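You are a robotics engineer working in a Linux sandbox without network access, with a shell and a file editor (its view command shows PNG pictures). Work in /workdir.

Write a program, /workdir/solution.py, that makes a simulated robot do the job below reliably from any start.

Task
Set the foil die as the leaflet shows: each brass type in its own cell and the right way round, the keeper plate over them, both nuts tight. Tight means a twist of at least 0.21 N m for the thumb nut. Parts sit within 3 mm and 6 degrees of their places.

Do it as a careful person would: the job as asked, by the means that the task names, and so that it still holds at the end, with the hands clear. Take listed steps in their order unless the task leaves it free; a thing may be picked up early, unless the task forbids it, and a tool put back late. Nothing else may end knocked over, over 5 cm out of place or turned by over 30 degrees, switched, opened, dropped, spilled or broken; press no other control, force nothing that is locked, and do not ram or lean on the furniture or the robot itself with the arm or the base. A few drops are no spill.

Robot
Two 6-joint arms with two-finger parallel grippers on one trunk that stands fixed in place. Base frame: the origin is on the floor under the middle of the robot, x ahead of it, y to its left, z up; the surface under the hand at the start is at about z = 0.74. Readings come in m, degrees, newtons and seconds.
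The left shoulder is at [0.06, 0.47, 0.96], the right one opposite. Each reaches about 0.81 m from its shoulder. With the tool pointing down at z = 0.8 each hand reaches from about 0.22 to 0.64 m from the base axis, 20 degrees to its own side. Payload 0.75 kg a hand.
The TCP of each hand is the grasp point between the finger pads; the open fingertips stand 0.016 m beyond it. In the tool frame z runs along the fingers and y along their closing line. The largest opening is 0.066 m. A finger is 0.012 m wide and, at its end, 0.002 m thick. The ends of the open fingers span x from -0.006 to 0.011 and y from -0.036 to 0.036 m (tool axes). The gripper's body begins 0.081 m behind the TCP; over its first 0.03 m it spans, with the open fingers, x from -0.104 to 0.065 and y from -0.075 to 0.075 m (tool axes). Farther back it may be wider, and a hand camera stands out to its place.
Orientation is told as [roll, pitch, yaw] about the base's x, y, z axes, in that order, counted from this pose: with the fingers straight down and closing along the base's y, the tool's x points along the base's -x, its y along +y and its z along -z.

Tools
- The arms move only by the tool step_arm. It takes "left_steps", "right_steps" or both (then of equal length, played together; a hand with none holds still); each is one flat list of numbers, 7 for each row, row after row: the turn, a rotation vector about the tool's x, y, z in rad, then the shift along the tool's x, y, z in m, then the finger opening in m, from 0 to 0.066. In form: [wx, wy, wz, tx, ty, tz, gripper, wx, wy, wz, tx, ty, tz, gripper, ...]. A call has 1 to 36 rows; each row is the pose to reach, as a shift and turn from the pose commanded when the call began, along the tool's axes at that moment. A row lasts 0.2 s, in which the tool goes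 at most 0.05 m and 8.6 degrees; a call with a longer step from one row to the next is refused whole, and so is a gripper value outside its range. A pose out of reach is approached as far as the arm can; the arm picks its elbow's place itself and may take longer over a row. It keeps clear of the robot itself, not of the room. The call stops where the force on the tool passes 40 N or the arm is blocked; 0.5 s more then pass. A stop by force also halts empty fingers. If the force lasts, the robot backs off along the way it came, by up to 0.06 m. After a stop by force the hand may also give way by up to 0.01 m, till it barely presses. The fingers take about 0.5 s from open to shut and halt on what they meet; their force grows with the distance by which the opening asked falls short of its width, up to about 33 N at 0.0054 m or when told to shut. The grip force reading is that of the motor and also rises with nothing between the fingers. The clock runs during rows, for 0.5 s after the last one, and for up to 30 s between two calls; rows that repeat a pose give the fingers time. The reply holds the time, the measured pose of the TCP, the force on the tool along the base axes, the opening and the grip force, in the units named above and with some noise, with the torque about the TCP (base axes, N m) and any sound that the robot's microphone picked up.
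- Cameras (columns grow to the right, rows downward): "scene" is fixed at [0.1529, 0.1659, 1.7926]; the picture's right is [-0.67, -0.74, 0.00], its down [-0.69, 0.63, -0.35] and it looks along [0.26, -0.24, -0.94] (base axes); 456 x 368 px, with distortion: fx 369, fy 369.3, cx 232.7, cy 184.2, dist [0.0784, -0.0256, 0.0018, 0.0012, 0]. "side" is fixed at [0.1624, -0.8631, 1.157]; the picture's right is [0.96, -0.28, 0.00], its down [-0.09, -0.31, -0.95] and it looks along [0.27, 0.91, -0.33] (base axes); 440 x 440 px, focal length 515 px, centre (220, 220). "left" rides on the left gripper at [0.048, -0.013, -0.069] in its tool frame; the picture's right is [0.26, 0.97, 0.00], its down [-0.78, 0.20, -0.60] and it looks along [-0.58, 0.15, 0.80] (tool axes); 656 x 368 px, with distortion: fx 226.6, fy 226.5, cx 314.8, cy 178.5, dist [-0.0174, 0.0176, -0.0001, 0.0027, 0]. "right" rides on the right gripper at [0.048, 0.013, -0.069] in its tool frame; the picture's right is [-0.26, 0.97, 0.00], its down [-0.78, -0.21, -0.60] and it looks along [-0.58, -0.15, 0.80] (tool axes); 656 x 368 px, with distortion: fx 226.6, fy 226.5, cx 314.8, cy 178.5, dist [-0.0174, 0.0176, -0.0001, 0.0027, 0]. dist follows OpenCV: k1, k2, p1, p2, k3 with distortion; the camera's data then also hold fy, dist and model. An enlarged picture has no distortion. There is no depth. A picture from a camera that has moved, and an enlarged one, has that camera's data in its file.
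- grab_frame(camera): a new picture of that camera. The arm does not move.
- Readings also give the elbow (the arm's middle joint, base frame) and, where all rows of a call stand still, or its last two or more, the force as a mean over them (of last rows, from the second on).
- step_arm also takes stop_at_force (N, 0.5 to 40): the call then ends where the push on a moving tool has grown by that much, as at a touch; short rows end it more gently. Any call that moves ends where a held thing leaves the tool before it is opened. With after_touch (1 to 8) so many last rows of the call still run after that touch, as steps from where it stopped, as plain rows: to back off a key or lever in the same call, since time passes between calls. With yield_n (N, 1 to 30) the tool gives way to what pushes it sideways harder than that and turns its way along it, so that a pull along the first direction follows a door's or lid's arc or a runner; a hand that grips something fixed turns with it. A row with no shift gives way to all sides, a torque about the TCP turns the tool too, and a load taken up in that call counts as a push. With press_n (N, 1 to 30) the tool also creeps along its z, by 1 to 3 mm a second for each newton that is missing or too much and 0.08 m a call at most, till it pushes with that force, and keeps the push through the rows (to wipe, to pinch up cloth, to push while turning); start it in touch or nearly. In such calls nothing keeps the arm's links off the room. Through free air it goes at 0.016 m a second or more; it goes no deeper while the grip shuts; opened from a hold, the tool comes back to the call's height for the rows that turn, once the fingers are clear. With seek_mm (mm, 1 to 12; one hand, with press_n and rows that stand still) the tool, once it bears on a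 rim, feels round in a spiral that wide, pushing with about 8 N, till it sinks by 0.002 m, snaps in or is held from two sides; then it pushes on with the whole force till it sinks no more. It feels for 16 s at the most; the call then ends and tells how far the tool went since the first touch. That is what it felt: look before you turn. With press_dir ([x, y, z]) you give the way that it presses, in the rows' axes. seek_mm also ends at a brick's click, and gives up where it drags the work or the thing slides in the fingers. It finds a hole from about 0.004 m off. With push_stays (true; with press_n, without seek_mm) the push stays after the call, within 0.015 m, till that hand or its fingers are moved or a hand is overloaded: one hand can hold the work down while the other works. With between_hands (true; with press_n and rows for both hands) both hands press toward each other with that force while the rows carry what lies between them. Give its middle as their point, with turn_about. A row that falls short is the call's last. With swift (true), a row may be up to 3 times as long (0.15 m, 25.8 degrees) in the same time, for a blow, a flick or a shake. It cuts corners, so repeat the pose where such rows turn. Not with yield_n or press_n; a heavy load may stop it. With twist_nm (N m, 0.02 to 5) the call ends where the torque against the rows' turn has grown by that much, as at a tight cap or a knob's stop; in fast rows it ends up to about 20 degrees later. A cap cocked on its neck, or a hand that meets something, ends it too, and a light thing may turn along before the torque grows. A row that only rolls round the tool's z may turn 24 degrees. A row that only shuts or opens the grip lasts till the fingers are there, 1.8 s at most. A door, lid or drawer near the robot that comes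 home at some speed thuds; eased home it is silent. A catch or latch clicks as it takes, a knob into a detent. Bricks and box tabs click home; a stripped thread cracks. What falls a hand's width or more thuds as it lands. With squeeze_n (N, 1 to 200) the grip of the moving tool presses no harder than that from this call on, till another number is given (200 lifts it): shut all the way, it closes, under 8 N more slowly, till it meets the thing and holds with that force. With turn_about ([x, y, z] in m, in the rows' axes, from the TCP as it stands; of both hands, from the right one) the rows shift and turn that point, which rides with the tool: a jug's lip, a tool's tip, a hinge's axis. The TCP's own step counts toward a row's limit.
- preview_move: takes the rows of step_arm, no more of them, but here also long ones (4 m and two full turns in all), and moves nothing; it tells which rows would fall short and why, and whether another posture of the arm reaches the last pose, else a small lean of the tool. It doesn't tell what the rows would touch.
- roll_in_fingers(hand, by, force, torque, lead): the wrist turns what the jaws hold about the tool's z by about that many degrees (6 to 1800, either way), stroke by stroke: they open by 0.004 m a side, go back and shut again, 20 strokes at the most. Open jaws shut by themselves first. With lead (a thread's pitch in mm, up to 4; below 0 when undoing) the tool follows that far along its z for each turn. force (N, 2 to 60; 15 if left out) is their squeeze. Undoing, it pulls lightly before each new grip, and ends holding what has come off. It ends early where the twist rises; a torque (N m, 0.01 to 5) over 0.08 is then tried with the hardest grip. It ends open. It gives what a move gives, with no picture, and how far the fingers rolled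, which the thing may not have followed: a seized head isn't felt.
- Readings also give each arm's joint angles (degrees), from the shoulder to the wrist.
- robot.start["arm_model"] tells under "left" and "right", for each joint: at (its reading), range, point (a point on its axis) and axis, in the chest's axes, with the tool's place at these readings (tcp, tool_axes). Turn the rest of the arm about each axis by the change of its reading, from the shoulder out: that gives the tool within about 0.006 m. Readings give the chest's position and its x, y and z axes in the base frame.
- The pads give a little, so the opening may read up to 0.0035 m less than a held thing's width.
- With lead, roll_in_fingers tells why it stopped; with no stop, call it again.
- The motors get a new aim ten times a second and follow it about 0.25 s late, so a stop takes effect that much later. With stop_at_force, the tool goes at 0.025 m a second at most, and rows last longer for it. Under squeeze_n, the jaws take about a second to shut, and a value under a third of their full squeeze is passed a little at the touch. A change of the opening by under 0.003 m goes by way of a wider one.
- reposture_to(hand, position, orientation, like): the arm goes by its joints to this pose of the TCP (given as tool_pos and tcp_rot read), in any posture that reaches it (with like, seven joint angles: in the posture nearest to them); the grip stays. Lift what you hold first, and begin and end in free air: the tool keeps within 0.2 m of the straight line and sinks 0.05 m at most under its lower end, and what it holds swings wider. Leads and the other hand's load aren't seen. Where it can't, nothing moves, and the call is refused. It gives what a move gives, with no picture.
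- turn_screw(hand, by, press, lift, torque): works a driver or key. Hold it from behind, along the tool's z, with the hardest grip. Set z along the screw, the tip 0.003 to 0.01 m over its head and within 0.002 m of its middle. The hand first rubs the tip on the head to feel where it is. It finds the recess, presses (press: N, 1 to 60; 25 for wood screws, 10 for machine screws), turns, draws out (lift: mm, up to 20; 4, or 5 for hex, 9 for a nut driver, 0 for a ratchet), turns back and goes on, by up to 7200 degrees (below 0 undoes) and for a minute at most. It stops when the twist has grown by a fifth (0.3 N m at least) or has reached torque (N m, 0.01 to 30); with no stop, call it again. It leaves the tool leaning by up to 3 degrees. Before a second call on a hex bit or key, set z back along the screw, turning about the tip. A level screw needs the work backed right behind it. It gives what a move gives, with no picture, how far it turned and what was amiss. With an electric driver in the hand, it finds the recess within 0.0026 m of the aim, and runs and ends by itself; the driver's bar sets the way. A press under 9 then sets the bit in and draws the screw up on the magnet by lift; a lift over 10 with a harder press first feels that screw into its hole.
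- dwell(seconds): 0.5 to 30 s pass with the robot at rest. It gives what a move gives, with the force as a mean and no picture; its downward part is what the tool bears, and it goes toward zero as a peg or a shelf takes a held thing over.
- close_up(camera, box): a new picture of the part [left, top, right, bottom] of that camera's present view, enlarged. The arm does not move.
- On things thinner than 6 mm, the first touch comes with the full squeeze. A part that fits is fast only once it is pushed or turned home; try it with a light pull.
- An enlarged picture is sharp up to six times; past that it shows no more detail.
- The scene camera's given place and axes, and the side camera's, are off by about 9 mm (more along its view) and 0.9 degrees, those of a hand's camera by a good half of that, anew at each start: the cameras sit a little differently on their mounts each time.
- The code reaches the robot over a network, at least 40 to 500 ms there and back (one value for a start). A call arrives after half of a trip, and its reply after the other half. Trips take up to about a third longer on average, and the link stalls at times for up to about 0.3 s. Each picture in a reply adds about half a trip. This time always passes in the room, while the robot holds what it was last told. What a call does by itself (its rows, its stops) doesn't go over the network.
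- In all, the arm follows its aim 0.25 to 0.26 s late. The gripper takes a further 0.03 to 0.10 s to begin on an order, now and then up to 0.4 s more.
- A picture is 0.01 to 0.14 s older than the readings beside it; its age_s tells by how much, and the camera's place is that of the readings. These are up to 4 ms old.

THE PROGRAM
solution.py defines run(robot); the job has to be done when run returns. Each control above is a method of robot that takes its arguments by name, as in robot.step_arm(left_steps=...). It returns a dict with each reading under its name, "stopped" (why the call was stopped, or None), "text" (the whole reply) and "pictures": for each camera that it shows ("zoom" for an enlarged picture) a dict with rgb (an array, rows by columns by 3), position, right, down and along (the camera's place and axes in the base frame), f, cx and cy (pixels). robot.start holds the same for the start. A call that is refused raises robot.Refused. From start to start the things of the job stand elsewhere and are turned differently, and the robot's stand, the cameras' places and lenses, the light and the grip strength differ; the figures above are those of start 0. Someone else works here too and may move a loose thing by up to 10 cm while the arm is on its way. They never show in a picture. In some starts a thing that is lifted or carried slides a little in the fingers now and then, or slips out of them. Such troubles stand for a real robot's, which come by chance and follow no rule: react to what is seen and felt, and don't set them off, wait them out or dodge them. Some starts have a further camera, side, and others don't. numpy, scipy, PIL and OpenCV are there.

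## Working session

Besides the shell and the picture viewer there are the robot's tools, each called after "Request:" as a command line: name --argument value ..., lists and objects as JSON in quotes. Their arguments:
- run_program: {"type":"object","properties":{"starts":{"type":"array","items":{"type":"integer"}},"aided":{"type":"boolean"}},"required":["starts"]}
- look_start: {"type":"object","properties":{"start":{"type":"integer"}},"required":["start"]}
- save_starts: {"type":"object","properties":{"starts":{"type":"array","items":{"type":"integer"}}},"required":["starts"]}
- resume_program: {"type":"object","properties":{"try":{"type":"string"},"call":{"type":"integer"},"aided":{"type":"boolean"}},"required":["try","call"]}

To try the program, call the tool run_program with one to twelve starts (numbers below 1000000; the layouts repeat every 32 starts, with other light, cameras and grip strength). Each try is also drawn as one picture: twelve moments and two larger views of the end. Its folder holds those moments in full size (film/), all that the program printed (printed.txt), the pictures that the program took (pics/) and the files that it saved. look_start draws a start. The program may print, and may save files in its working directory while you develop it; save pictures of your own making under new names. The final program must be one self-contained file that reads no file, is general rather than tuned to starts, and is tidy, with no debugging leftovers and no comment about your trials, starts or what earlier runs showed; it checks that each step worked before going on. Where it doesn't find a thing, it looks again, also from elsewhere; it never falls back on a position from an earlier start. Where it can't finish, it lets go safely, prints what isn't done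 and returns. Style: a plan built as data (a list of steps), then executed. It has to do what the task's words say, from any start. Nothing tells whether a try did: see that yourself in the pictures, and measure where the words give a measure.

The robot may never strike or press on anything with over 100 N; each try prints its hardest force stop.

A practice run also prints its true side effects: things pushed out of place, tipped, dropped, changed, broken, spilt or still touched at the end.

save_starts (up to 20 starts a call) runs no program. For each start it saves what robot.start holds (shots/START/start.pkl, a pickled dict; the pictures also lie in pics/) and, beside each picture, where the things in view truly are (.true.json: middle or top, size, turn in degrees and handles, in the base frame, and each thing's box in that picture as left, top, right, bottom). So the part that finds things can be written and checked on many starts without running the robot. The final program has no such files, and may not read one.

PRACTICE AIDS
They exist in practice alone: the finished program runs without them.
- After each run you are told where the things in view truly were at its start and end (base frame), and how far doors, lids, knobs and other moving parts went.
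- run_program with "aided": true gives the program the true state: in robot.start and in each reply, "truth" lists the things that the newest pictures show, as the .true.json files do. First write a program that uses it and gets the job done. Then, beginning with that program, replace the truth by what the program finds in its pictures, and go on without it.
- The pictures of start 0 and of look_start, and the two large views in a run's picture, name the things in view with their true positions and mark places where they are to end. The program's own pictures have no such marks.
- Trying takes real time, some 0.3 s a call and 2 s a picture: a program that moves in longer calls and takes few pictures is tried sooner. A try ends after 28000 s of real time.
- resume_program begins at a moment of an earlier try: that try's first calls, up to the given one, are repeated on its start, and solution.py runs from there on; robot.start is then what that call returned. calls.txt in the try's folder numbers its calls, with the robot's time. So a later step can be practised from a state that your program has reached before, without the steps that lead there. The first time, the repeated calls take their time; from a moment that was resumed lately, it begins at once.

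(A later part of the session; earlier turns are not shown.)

View /workdir/runs/048_start132/film.png

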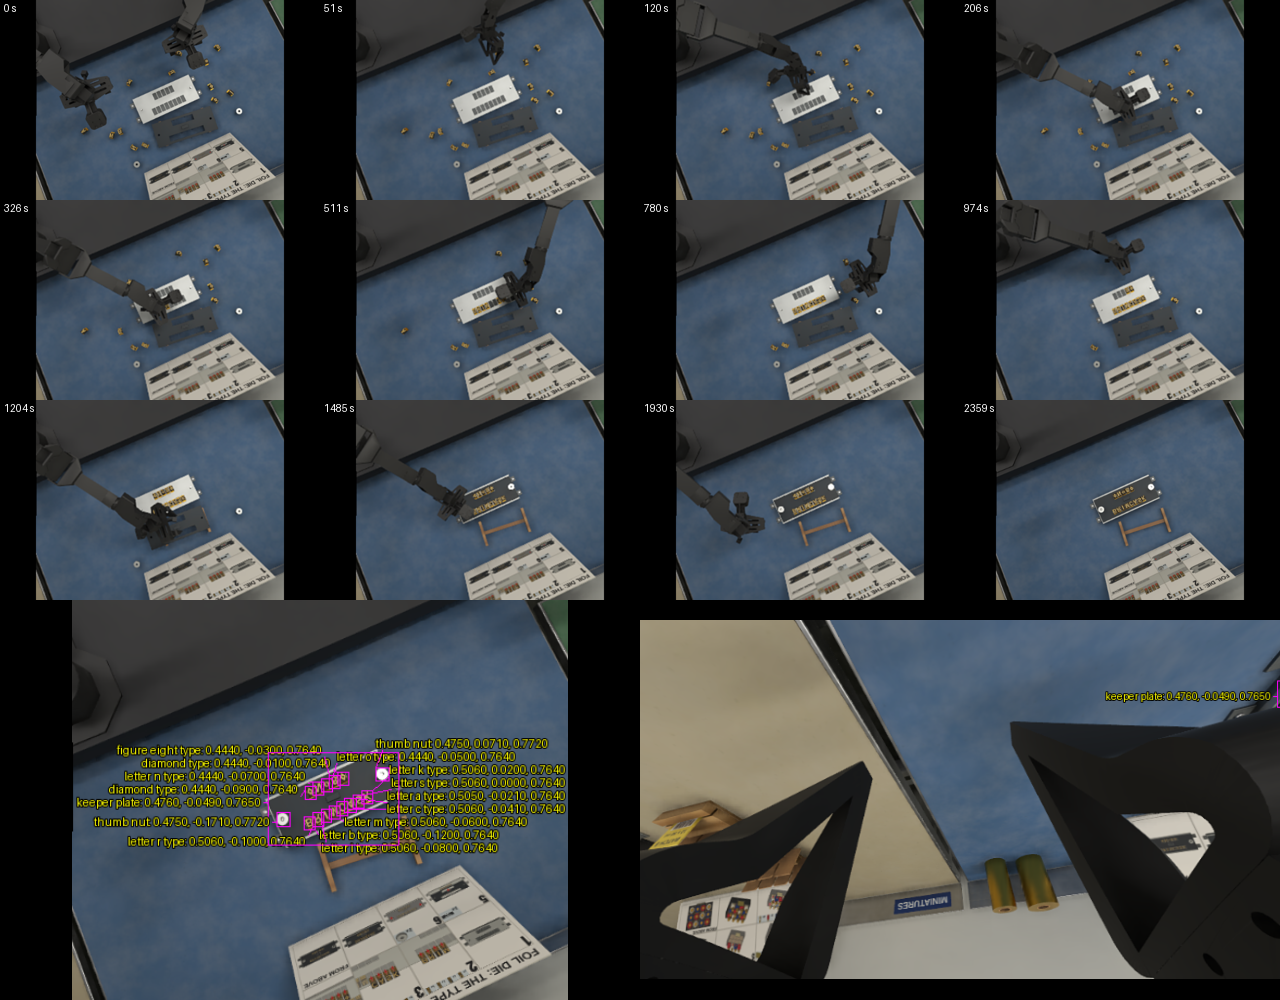

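```bash
cd /workdir && python3 final.py && wc final_solution.py && sed -n 1,420p final_solution.py
```

```text
undefined []
unused arg die_model view
unused arg die_model pose
unused arg brassness red
unused arg finger_model pose
unused arg looks mirrored
2070 lines
  2069  12640 102989 final_solution.py
import collections
import contextlib
import functools
import itertools

import cv2
import numpy as np
from numpy.linalg import inv, norm
from scipy.spatial.transform import Rotation

MM = 1e-3
DEG = np.pi / 180
UP = np.array([0.0, 0.0, 1.0])
TABLE = 0.74


class Trouble(Exception):
    """A step did not work."""


# ---------------------------------------------------------------- geometry

def frame(rot=None, pos=(0, 0, 0)):
    m = np.eye(4)
    if rot is not None:
        m[:3, :3] = rot
    m[:3, 3] = pos
    return m


def shift(x=0.0, y=0.0, z=0.0):
    return frame(pos=(x, y, z))


def turn(axis, angle):
    """The frame turned about axis 0, 1 or 2."""
    m = np.eye(4)
    i, j = (axis + 1) % 3, (axis + 2) % 3
    m[i, i] = m[j, j] = np.cos(angle)
    m[j, i] = np.sin(angle)
    m[i, j] = -m[j, i]
    return m


def flat(x, y, z, yaw=0.0):
    return shift(x, y, z) @ turn(2, yaw)


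def yaw_of(m):
    return np.arctan2(m[1, 0], m[0, 0])


def tilt_of(m):
    return np.arccos(np.clip(m[2, 2], -1, 1))


def wrap(angle):
    return (angle + np.pi) % (2 * np.pi) - np.pi


def from_twist(v):
    return frame(cv2.Rodrigues(np.array(v[3:], float))[0], v[:3])


def to_twist(m):
    return np.r_[m[:3, 3], Rotation.from_matrix(m[:3, :3]).as_rotvec()]


def carry(m, points):
    return np.asarray(points) @ m[:3, :3].T + m[:3, 3]


def blend(a, b, part):
    return a @ from_twist(to_twist(inv(a) @ b) * part)


def alike(a, b, distance, angle):
    step = to_twist(inv(a) @ b)
    return norm(step[:3]) < distance and norm(step[3:]) < angle


def box_corners(low, high):
    return np.array([[x, y, z] for x in (low[0], high[0]) for y in (low[1], high[1])
                     for z in (low[2], high[2])], float)


def least_squares(residual, x, rounds, soft=None):
    """Gauss-Newton; residuals well beyond `soft` count less and less."""
    for k in range(rounds):
        r = residual(x)
        jac = np.column_stack([(residual(x + 1e-6 * e) - r) * 1e6 for e in np.eye(len(x))])
        w = 1 / (1 + (r / soft) ** 2) if soft and k > 1 else np.ones(len(r))
        x = x - np.linalg.solve(jac.T @ (jac * w[:, None]), jac.T @ (w * r))
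    return x


# ---------------------------------------------------------------- the arms

FINGERS_DOWN = turn(1, np.pi)
UPPER_ARM, ELBOW_SET, FOREARM, HAND = np.hypot(0.3, 0.06), np.arctan2(0.06, 0.3), 0.3, 0.1997
JOINT_LOW = np.array([-175, -104, 14, -175, 4, -175]) * DEG
JOINT_HIGH = np.array([175, 70, 160, 175, 126, 175]) * DEG
JOINT_SPARE = np.array([3, 1.5, 11, 60, 6, 3]) * DEG
STIFFNESS = np.array([43, 200, 300, 30, 40, 10])
OPEN = 0.066
TIP = shift(0.004, 0, 0.016)
SIGN = {"left": 1, "right": -1}


def forward(side, q):
    """The TCP's pose for six joint angles."""
    s = SIGN[side]
    return (shift(0.06, 0.47 * s, 0.96) @ turn(2, -s * q[0]) @ turn(1, q[1]) @ shift(0.06, 0, 0.3)
            @ turn(1, q[2]) @ shift(z=FOREARM) @ turn(2, -s * q[3]) @ turn(1, q[4])
            @ turn(2, -s * q[5]) @ shift(z=HAND))


def backward(side, pose):
    """The joint angles, elbow up, for a pose of the TCP; None beyond reach."""
    s = SIGN[side]
    w = pose[:3, 3] - pose[:3, 2] * HAND - (0.06, 0.47 * s, 0.96)
    c = (w @ w - UPPER_ARM ** 2 - FOREARM ** 2) / (2 * UPPER_ARM * FOREARM)
    if abs(c) > 1:
        return None
    bend = np.arccos(c)
    lean = np.arctan2(np.hypot(w[0], w[1]), w[2]) - np.arctan2(FOREARM * np.sin(bend), UPPER_ARM + FOREARM * c)
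    swing = np.arctan2(w[1], w[0])
    r = turn(1, -lean - bend) @ turn(2, -swing) @ pose
    return np.array([-s * swing, lean - ELBOW_SET, bend + ELBOW_SET, -s * np.arctan2(r[1, 2], r[0, 2]),
                     np.arccos(np.clip(r[2, 2], -1, 1)), -s * np.arctan2(r[2, 1], -r[2, 0])])


def upper_limits(q):
    """The joints' upper limits; a stretched arm must keep its shoulder off the robot's own platform."""
    limits = JOINT_HIGH.copy()
    limits[1] = min(limits[1], 56.6 * DEG + 0.085 * q[0] + 0.24 * q[2])
    return limits


def camera_pose(picture):
    u, _, v = np.linalg.svd(np.column_stack([picture[k] for k in ("right", "down", "along")]))
    return frame(u @ v, picture["position"])


def finger_points(opening):
    """Cross-sections of both fingers in the tool frame, from the tip up."""
    sections = [(0.016, -0.001, 0.009, 0, 0.0016), (0.008, -0.0036, 0.0107, 0.0007, 0.005),
                (0, -0.0062, 0.0124, 0.0014, 0.0083), (-0.016, -0.0115, 0.0155, 0.0028, 0.015),
                (-0.033, -0.019, 0.019, 0.003, 0.022), (-0.05, -0.03, 0.027, 0.003, 0.026),
                (-0.065, -0.025, 0.025, 0.003, 0.026)]
    one = np.array([[[x, opening / 2 + y, z] for x in (x0, (x0 + x1) / 2, x1) for y in (y0, y1)]
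                    for z, x0, x1, y0, y1 in sections])
    return np.array([one, one * (1, -1, 1)])


HAND_BODY = np.array([[x, y, -0.066] for x in (-0.03, 0.03) for y in np.linspace(-0.077, 0.077, 9)]
                     + [[x, y, z] for x, z in ((0.048, -0.064), (0.065, -0.078)) for y in (-0.026, 0, 0.026)]
                     + [[x, y, z] for x, z in ((-0.07, -0.1), (-0.105, -0.085), (-0.122, -0.115), (-0.08, -0.14))
                        for y in (-0.03, 0, 0.03)])


@functools.lru_cache(None)
def hand_points(opening):
    """Points all over the hand, in the tool frame."""
    fingers = finger_points(opening)
    between = [fingers[:, :-1] * part + fingers[:, 1:] * (1 - part) for part in (1, 0.5)]
    return np.vstack([points.reshape(-1, 3) for points in between] + [HAND_BODY])


def leaning(heading, lean, roll=0.0):
    """The tool with its fingers slanting toward `heading`; without roll its camera is on the lower side."""
    return turn(2, heading) @ turn(1, -lean) @ FINGERS_DOWN @ turn(2, roll)


class Arm:
    """One arm: its calibrated model, and moves that allow for the joints' friction.

    Joint angles are always those that the motors read; poses are true ones.
    """

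    def __init__(self, robot, side):
        self.robot, self.side = robot, side
        self.reply = robot.start
        self.opening = OPEN
        self.shoulder = np.array([0.06, 0.47 * SIGN[side], 0.96])
        seen = camera_pose(robot.start["pictures"][side])
        self.told_mount = frame((inv(self.read_pose()) @ seen)[:3, :3], (0.0478, -0.0127 * SIGN[side], -0.0691))
        self.told_offset = frame(pos=self.read_pose()[:3, 3] - (seen @ inv(self.told_mount))[:3, 3])
        self.errors = np.zeros(18)
        self.base, self.mount, self.tool_in_camera = np.eye(4), self.told_mount, inv(self.told_mount)
        self.q = self.aim = backward(side, self.read_pose())
        self.lag = np.array([[0.15, -0.3, 0.2, 0.15, 0.15, 0.2], [-0.15, -2.7, -0.6, -0.15, -0.3, -0.2]]) * DEG
        self.lag_samples = np.zeros((2, 6))
        self.weight = 0.0

    def read_pose(self):
        rot = Rotation.from_euler("xyz", self.reply[self.side + "_tcp_rot"], degrees=True).as_matrix()
        return frame(rot, self.reply[self.side + "_tool_pos"]) @ FINGERS_DOWN

    def reading(self, name):
        return self.reply[f"{self.side}_{name}"]

    def set_errors(self, errors):
        """Six numbers each for the shoulder's place, the joints' zeros and the camera's mount."""
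        shoulder = frame(pos=self.shoulder)
        self.errors = errors
        self.base = shoulder @ from_twist(errors[:6]) @ inv(shoulder)
        self.mount = self.told_mount @ from_twist(errors[12:])

    def camera(self, q):
        return self.base @ forward(self.side, q + self.errors[6:12]) @ self.mount

    def tool(self, q=None):
        return self.camera(self.q if q is None else q) @ self.tool_in_camera

    def nominal(self, pose):
        """The pose that an arm without errors would have where this one has its tool at `pose`."""
        return inv(self.base) @ pose @ inv(self.mount @ self.tool_in_camera)

    def stretch(self, pose):
        """The distance from the shoulder to the wrist."""
        return norm(carry(self.nominal(pose), (0, 0, -HAND)) - self.shoulder)

    def joints(self, pose, spare=1.0):
        """The joint angles for a pose of the tool; None if they are not well within their ranges."""
        q = backward(self.side, self.nominal(pose))
        if q is None:
            return None
        q = q - self.errors[6:12]
        q[5] = wrap(q[5])
        inside = (q > JOINT_LOW + spare * JOINT_SPARE) & (q < upper_limits(q) - spare * JOINT_SPARE)
        return q if inside.all() else None

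    def note(self, reply):
        self.reply = reply
        q = backward(self.side, self.read_pose())
        self.q = np.delete(self.reading("joint angles"), 2) * DEG if q is None else q

    def reposture(self, q):
        """Goes to these joint angles by an absolute order, so that the commanded pose is known."""
        pose = forward(self.side, q)
        angles = Rotation.from_matrix((pose @ FINGERS_DOWN)[:3, :3]).as_euler("xyz", degrees=True)
        self.note(self.robot.reposture_to(hand=self.side, position=pose[:3, 3].tolist(), orientation=angles.tolist(),
                                          like=np.insert(q / DEG, 2, 0).tolist()))
        self.aim = q

    def take_stock(self):
        """After a stop the commanded pose is unknown: orders the arm to stay where it is."""
        try:
            self.reposture(self.rest_aim(self.q))
        except self.robot.Refused:
            self.aim = self.q

    def send(self, aims, **options):
        """Plays rows of commanded joint angles; rows are added where a step would be too long."""
        poses = [(self.aim, forward(self.side, self.aim))]
        for aim in np.clip(aims, JOINT_LOW + 0.1 * DEG, JOINT_HIGH - 0.1 * DEG):
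            last, pose = poses[-1]
            step = to_twist(inv(pose) @ forward(self.side, aim))
            count = int(max(norm(step[:3]) / 0.042, norm(step[3:]) / (7.5 * DEG))) + 1
            for k in range(1, count + 1):
                between = last + (aim - last) * k / count
                poses.append((between, forward(self.side, between)))
        for first in range(1, len(poses), 36):
            start, rows = inv(poses[first - 1][1]), []
            for self.aim, pose in poses[first:first + 36]:
                step = to_twist(start @ pose)
                rows += [*step[3:].tolist(), *step[:3].tolist(), float(self.opening)]
            self.note(self.robot.step_arm(**{self.side + "_steps": rows}, **options))
            if self.reply["stopped"]:
                return

    def load_factor(self, q):
        """The shoulder's friction grows as the arm reaches out."""
        reach = UPPER_ARM * np.sin(q[1] + ELBOW_SET) + FOREARM * np.sin(q[1] + q[2])
        return np.array([1, np.clip(reach / 0.56, 0.45, 1.1), 1, 1, 1, 1])

    def sag(self, q):
        """How far the joints give under the weight in the hand."""
        if not self.weight:
            return 0
        heights = np.array([(forward(self.side, q + 1e-4 * e) @ TIP)[2, 3] for e in np.eye(7, 6)])
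        return self.weight * (heights[:6] - heights[6]) * 1e4 / STIFFNESS

    def rest_aim(self, q):
        """The command under which friction holds the joints at q."""
        return q + self.lag.mean(0) * self.load_factor(q) + self.sag(q)

    def follow(self, path, hold=4, free=True):
        """Runs along joint angles, leading each joint by its friction lag, which moves in free air teach."""
        aims, last = [], self.q
        heading = np.zeros(6)
        for q in path:
            heading = np.where(abs(q - last) > 0.02 * DEG, np.sign(q - last), heading)
            lag = np.where(heading > 0, self.lag[0], np.where(heading < 0, self.lag[1], self.lag.mean(0)))
            aims.append(q + lag * self.load_factor(q) + self.sag(q))
            last = q
        far = abs(last - self.q) > 0.15 * DEG
        self.send(aims + [aims[-1]] * hold + [self.rest_aim(last)] * free)
        if self.reply["stopped"]:
            self.take_stock()
            raise Trouble(f"the {self.side} arm was stopped")
        if free and hold and norm((self.tool(last) - self.tool())[:3, 3]) < 0.012:
            for row, went in enumerate((far & (heading > 0), far & (heading < 0))):
                self.lag_samples[row] += went
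                gain = np.maximum(0.25, 1.5 / (self.lag_samples[row] + 0.5))
                self.lag[row] += went * gain * np.clip(last - self.q, -DEG, DEG) / self.load_factor(last)

    def arc(self, start, end, rise):
        """A path between joint angles that eases in and out, with the shoulder raised by `rise` half way."""
        travel = norm(forward(self.side, end)[:3, 3] - forward(self.side, start)[:3, 3]) + 0.6 * rise
        count = int(max(travel / 0.026, abs(end - start).sum() / (10 * DEG), abs(end - start).max() / (5.5 * DEG))) + 2
        part = np.linspace(0, 1, count + 1)[1:]
        path = start + np.outer(part - 0.1 * np.sin(2 * np.pi * part), end - start)
        return path + np.outer(np.sin(np.pi * part), (0, -rise, 0.4 * rise, 0, 0, 0))

    def ways(self, q):
        """Paths to these joint angles: ever higher arcs, and then such arcs between places above both ends."""
        for out, back in itertools.product((0, 0.05, 0.1), repeat=2):
            with contextlib.suppress(Trouble):
                up = self.line([shift(z=out) @ self.tool()], 0.015) if out else []
                down = self.line([shift(z=back) @ self.tool(q)], 0.015, self.tool(q))[::-1] + [q] if back else [q]
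                for rise in (0, 2, 4, 7, 11, 16, 23, 32):
                    yield [*up, *self.arc([self.q, *up][-1], down[0], rise * DEG), *down[1:]]

    def line(self, poses, step=0.004, start=None):
        """Joint angles along straight lines through these poses."""
        path, last = [], self.tool() if start is None else start
        for pose in poses:
            move = to_twist(inv(last) @ pose)
            count = int(max(norm(move[:3]) / step, norm(move[3:]) / (step * 8))) + 1
            path += [self.joints(blend(last, pose, k / count), spare=0) for k in range(1, count + 1)]
            last = pose
        if any(q is None for q in path):
            raise Trouble(f"beyond the {self.side} arm's reach")
        return path

    def glide(self, *poses, step=0.004, hold=4, free=True):
        self.follow(self.line(poses, step), hold, free)

    def settle(self, pose, within, tries=3):
        """Corrects until the fingertips are this near to their place."""
        for _ in range(tries):
            if norm((self.tool() @ TIP - pose @ TIP)[:3, 3]) < within:
                return
            self.glide(pose, step=0.01)

    def set_opening(self, opening, **options):
        """Works the fingers while the arm rests."""
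        self.opening = opening
        self.send([self.rest_aim(self.q)] * 3, **options)

    def heading(self, point):
        return np.arctan2(point[1] - self.shoulder[1], point[0] - self.shoulder[0])

    def viewpoints(self, target, distances):
        """Joint angles that put the target between the open fingers in the picture, each with the view's slant."""
        leans, rolls = (-10, 5, 20, 35), range(-150, 151, 30)
        for lean, aside, roll, down in itertools.product(leans, (-20, 0, 20), rolls, (-0.4, 0)):
            tool = turn(2, self.heading(target)) @ turn(0, aside * DEG) @ leaning(0, lean * DEG, roll * DEG)
            camera = tool @ inv(self.tool_in_camera)
            ray = camera[:3, :3] @ (0, down, 1) / np.hypot(down, 1)
            for distance in distances:
                q = self.joints(frame(tool[:3, :3], target - distance * ray - camera[:3, 3]), spare=1.3)
                if q is not None:
                    yield q, np.arccos(-ray[2])

    def view(self, picture, opening):
        """A picture from the hand's camera as a view from where it is now, with the fingers marked as hiding."""
        view = View(picture, self.camera(self.q))
        for finger in finger_points(opening):
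            for k in range(len(finger) - 1):
                view.hide(carry(self.tool(), finger[k:k + 2].reshape(-1, 3)))
        return view

    def in_sight(self, points, postures):
        """For each set of joint angles, the share of these points that the open hand's camera shows."""
        view = self.view(self.robot.start["pictures"][self.side], OPEN)
        moves = [view.pose @ inv(self.camera(q)) for q in postures]
        return np.array([view.sees(view.pixels(carry(move, points))).mean() for move in moves])

    def look(self, points=None, margin=0.0):
        """A picture from the hand's camera, enlarged round these points."""
        box = View(self.robot.start["pictures"][self.side], self.camera(self.q)).box_round(points, margin)
        picture = self.robot.close_up(camera=self.side, box=box)["pictures"]["zoom"]
        q = backward(self.side, self.told_offset @ camera_pose(picture) @ inv(self.told_mount))
        self.q = self.q if q is None else q
        return self.view(picture, self.reading("opening"))


# ---------------------------------------------------------------- pictures

CHANNELS = {"grey": (0.34, 0.33, 0.33), "red": (1, 0, 0), "green": (0, 1, 0), "blue": (0, 0, 1),
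            "warm": (0.7, 0.5, -1.2), "cool": (-1, 0, 1.3)}


class View:
    """A picture without distortion, and its camera's pose."""

    def __init__(self, picture, pose):
        self.rgb, self.pose = picture["rgb"], pose
        self.f, self.centre = picture["f"], np.array([picture["cx"], picture["cy"]])
        self.size = np.array(self.rgb.shape[1::-1])
        self.hidden = np.zeros(self.rgb.shape[:2], np.uint8)
        self.channels = {}

    def pixels(self, points):
        p = carry(inv(self.pose), points)
        return self.f * p[..., :2] / np.maximum(p[..., 2:], 0.002) + self.centre

    def on_level(self, pixels, z):
        """Where these pixels' rays meet the height z."""
        flat_rays = (np.asarray(pixels, float) - self.centre) / self.f
        rays = np.concatenate([flat_rays, np.ones_like(flat_rays[..., :1])], -1) @ self.pose[:3, :3].T
        return self.pose[:3, 3] + rays * (z - self.pose[2, 3]) / np.minimum(rays[..., 2:], -1e-3)

    def box_round(self, points, margin):
        if points is None:
            return [0, 0, *self.size.tolist()]
        points = np.reshape(points, (-1, 1, 3)) + box_corners([-margin] * 3, [margin] * 3)
```

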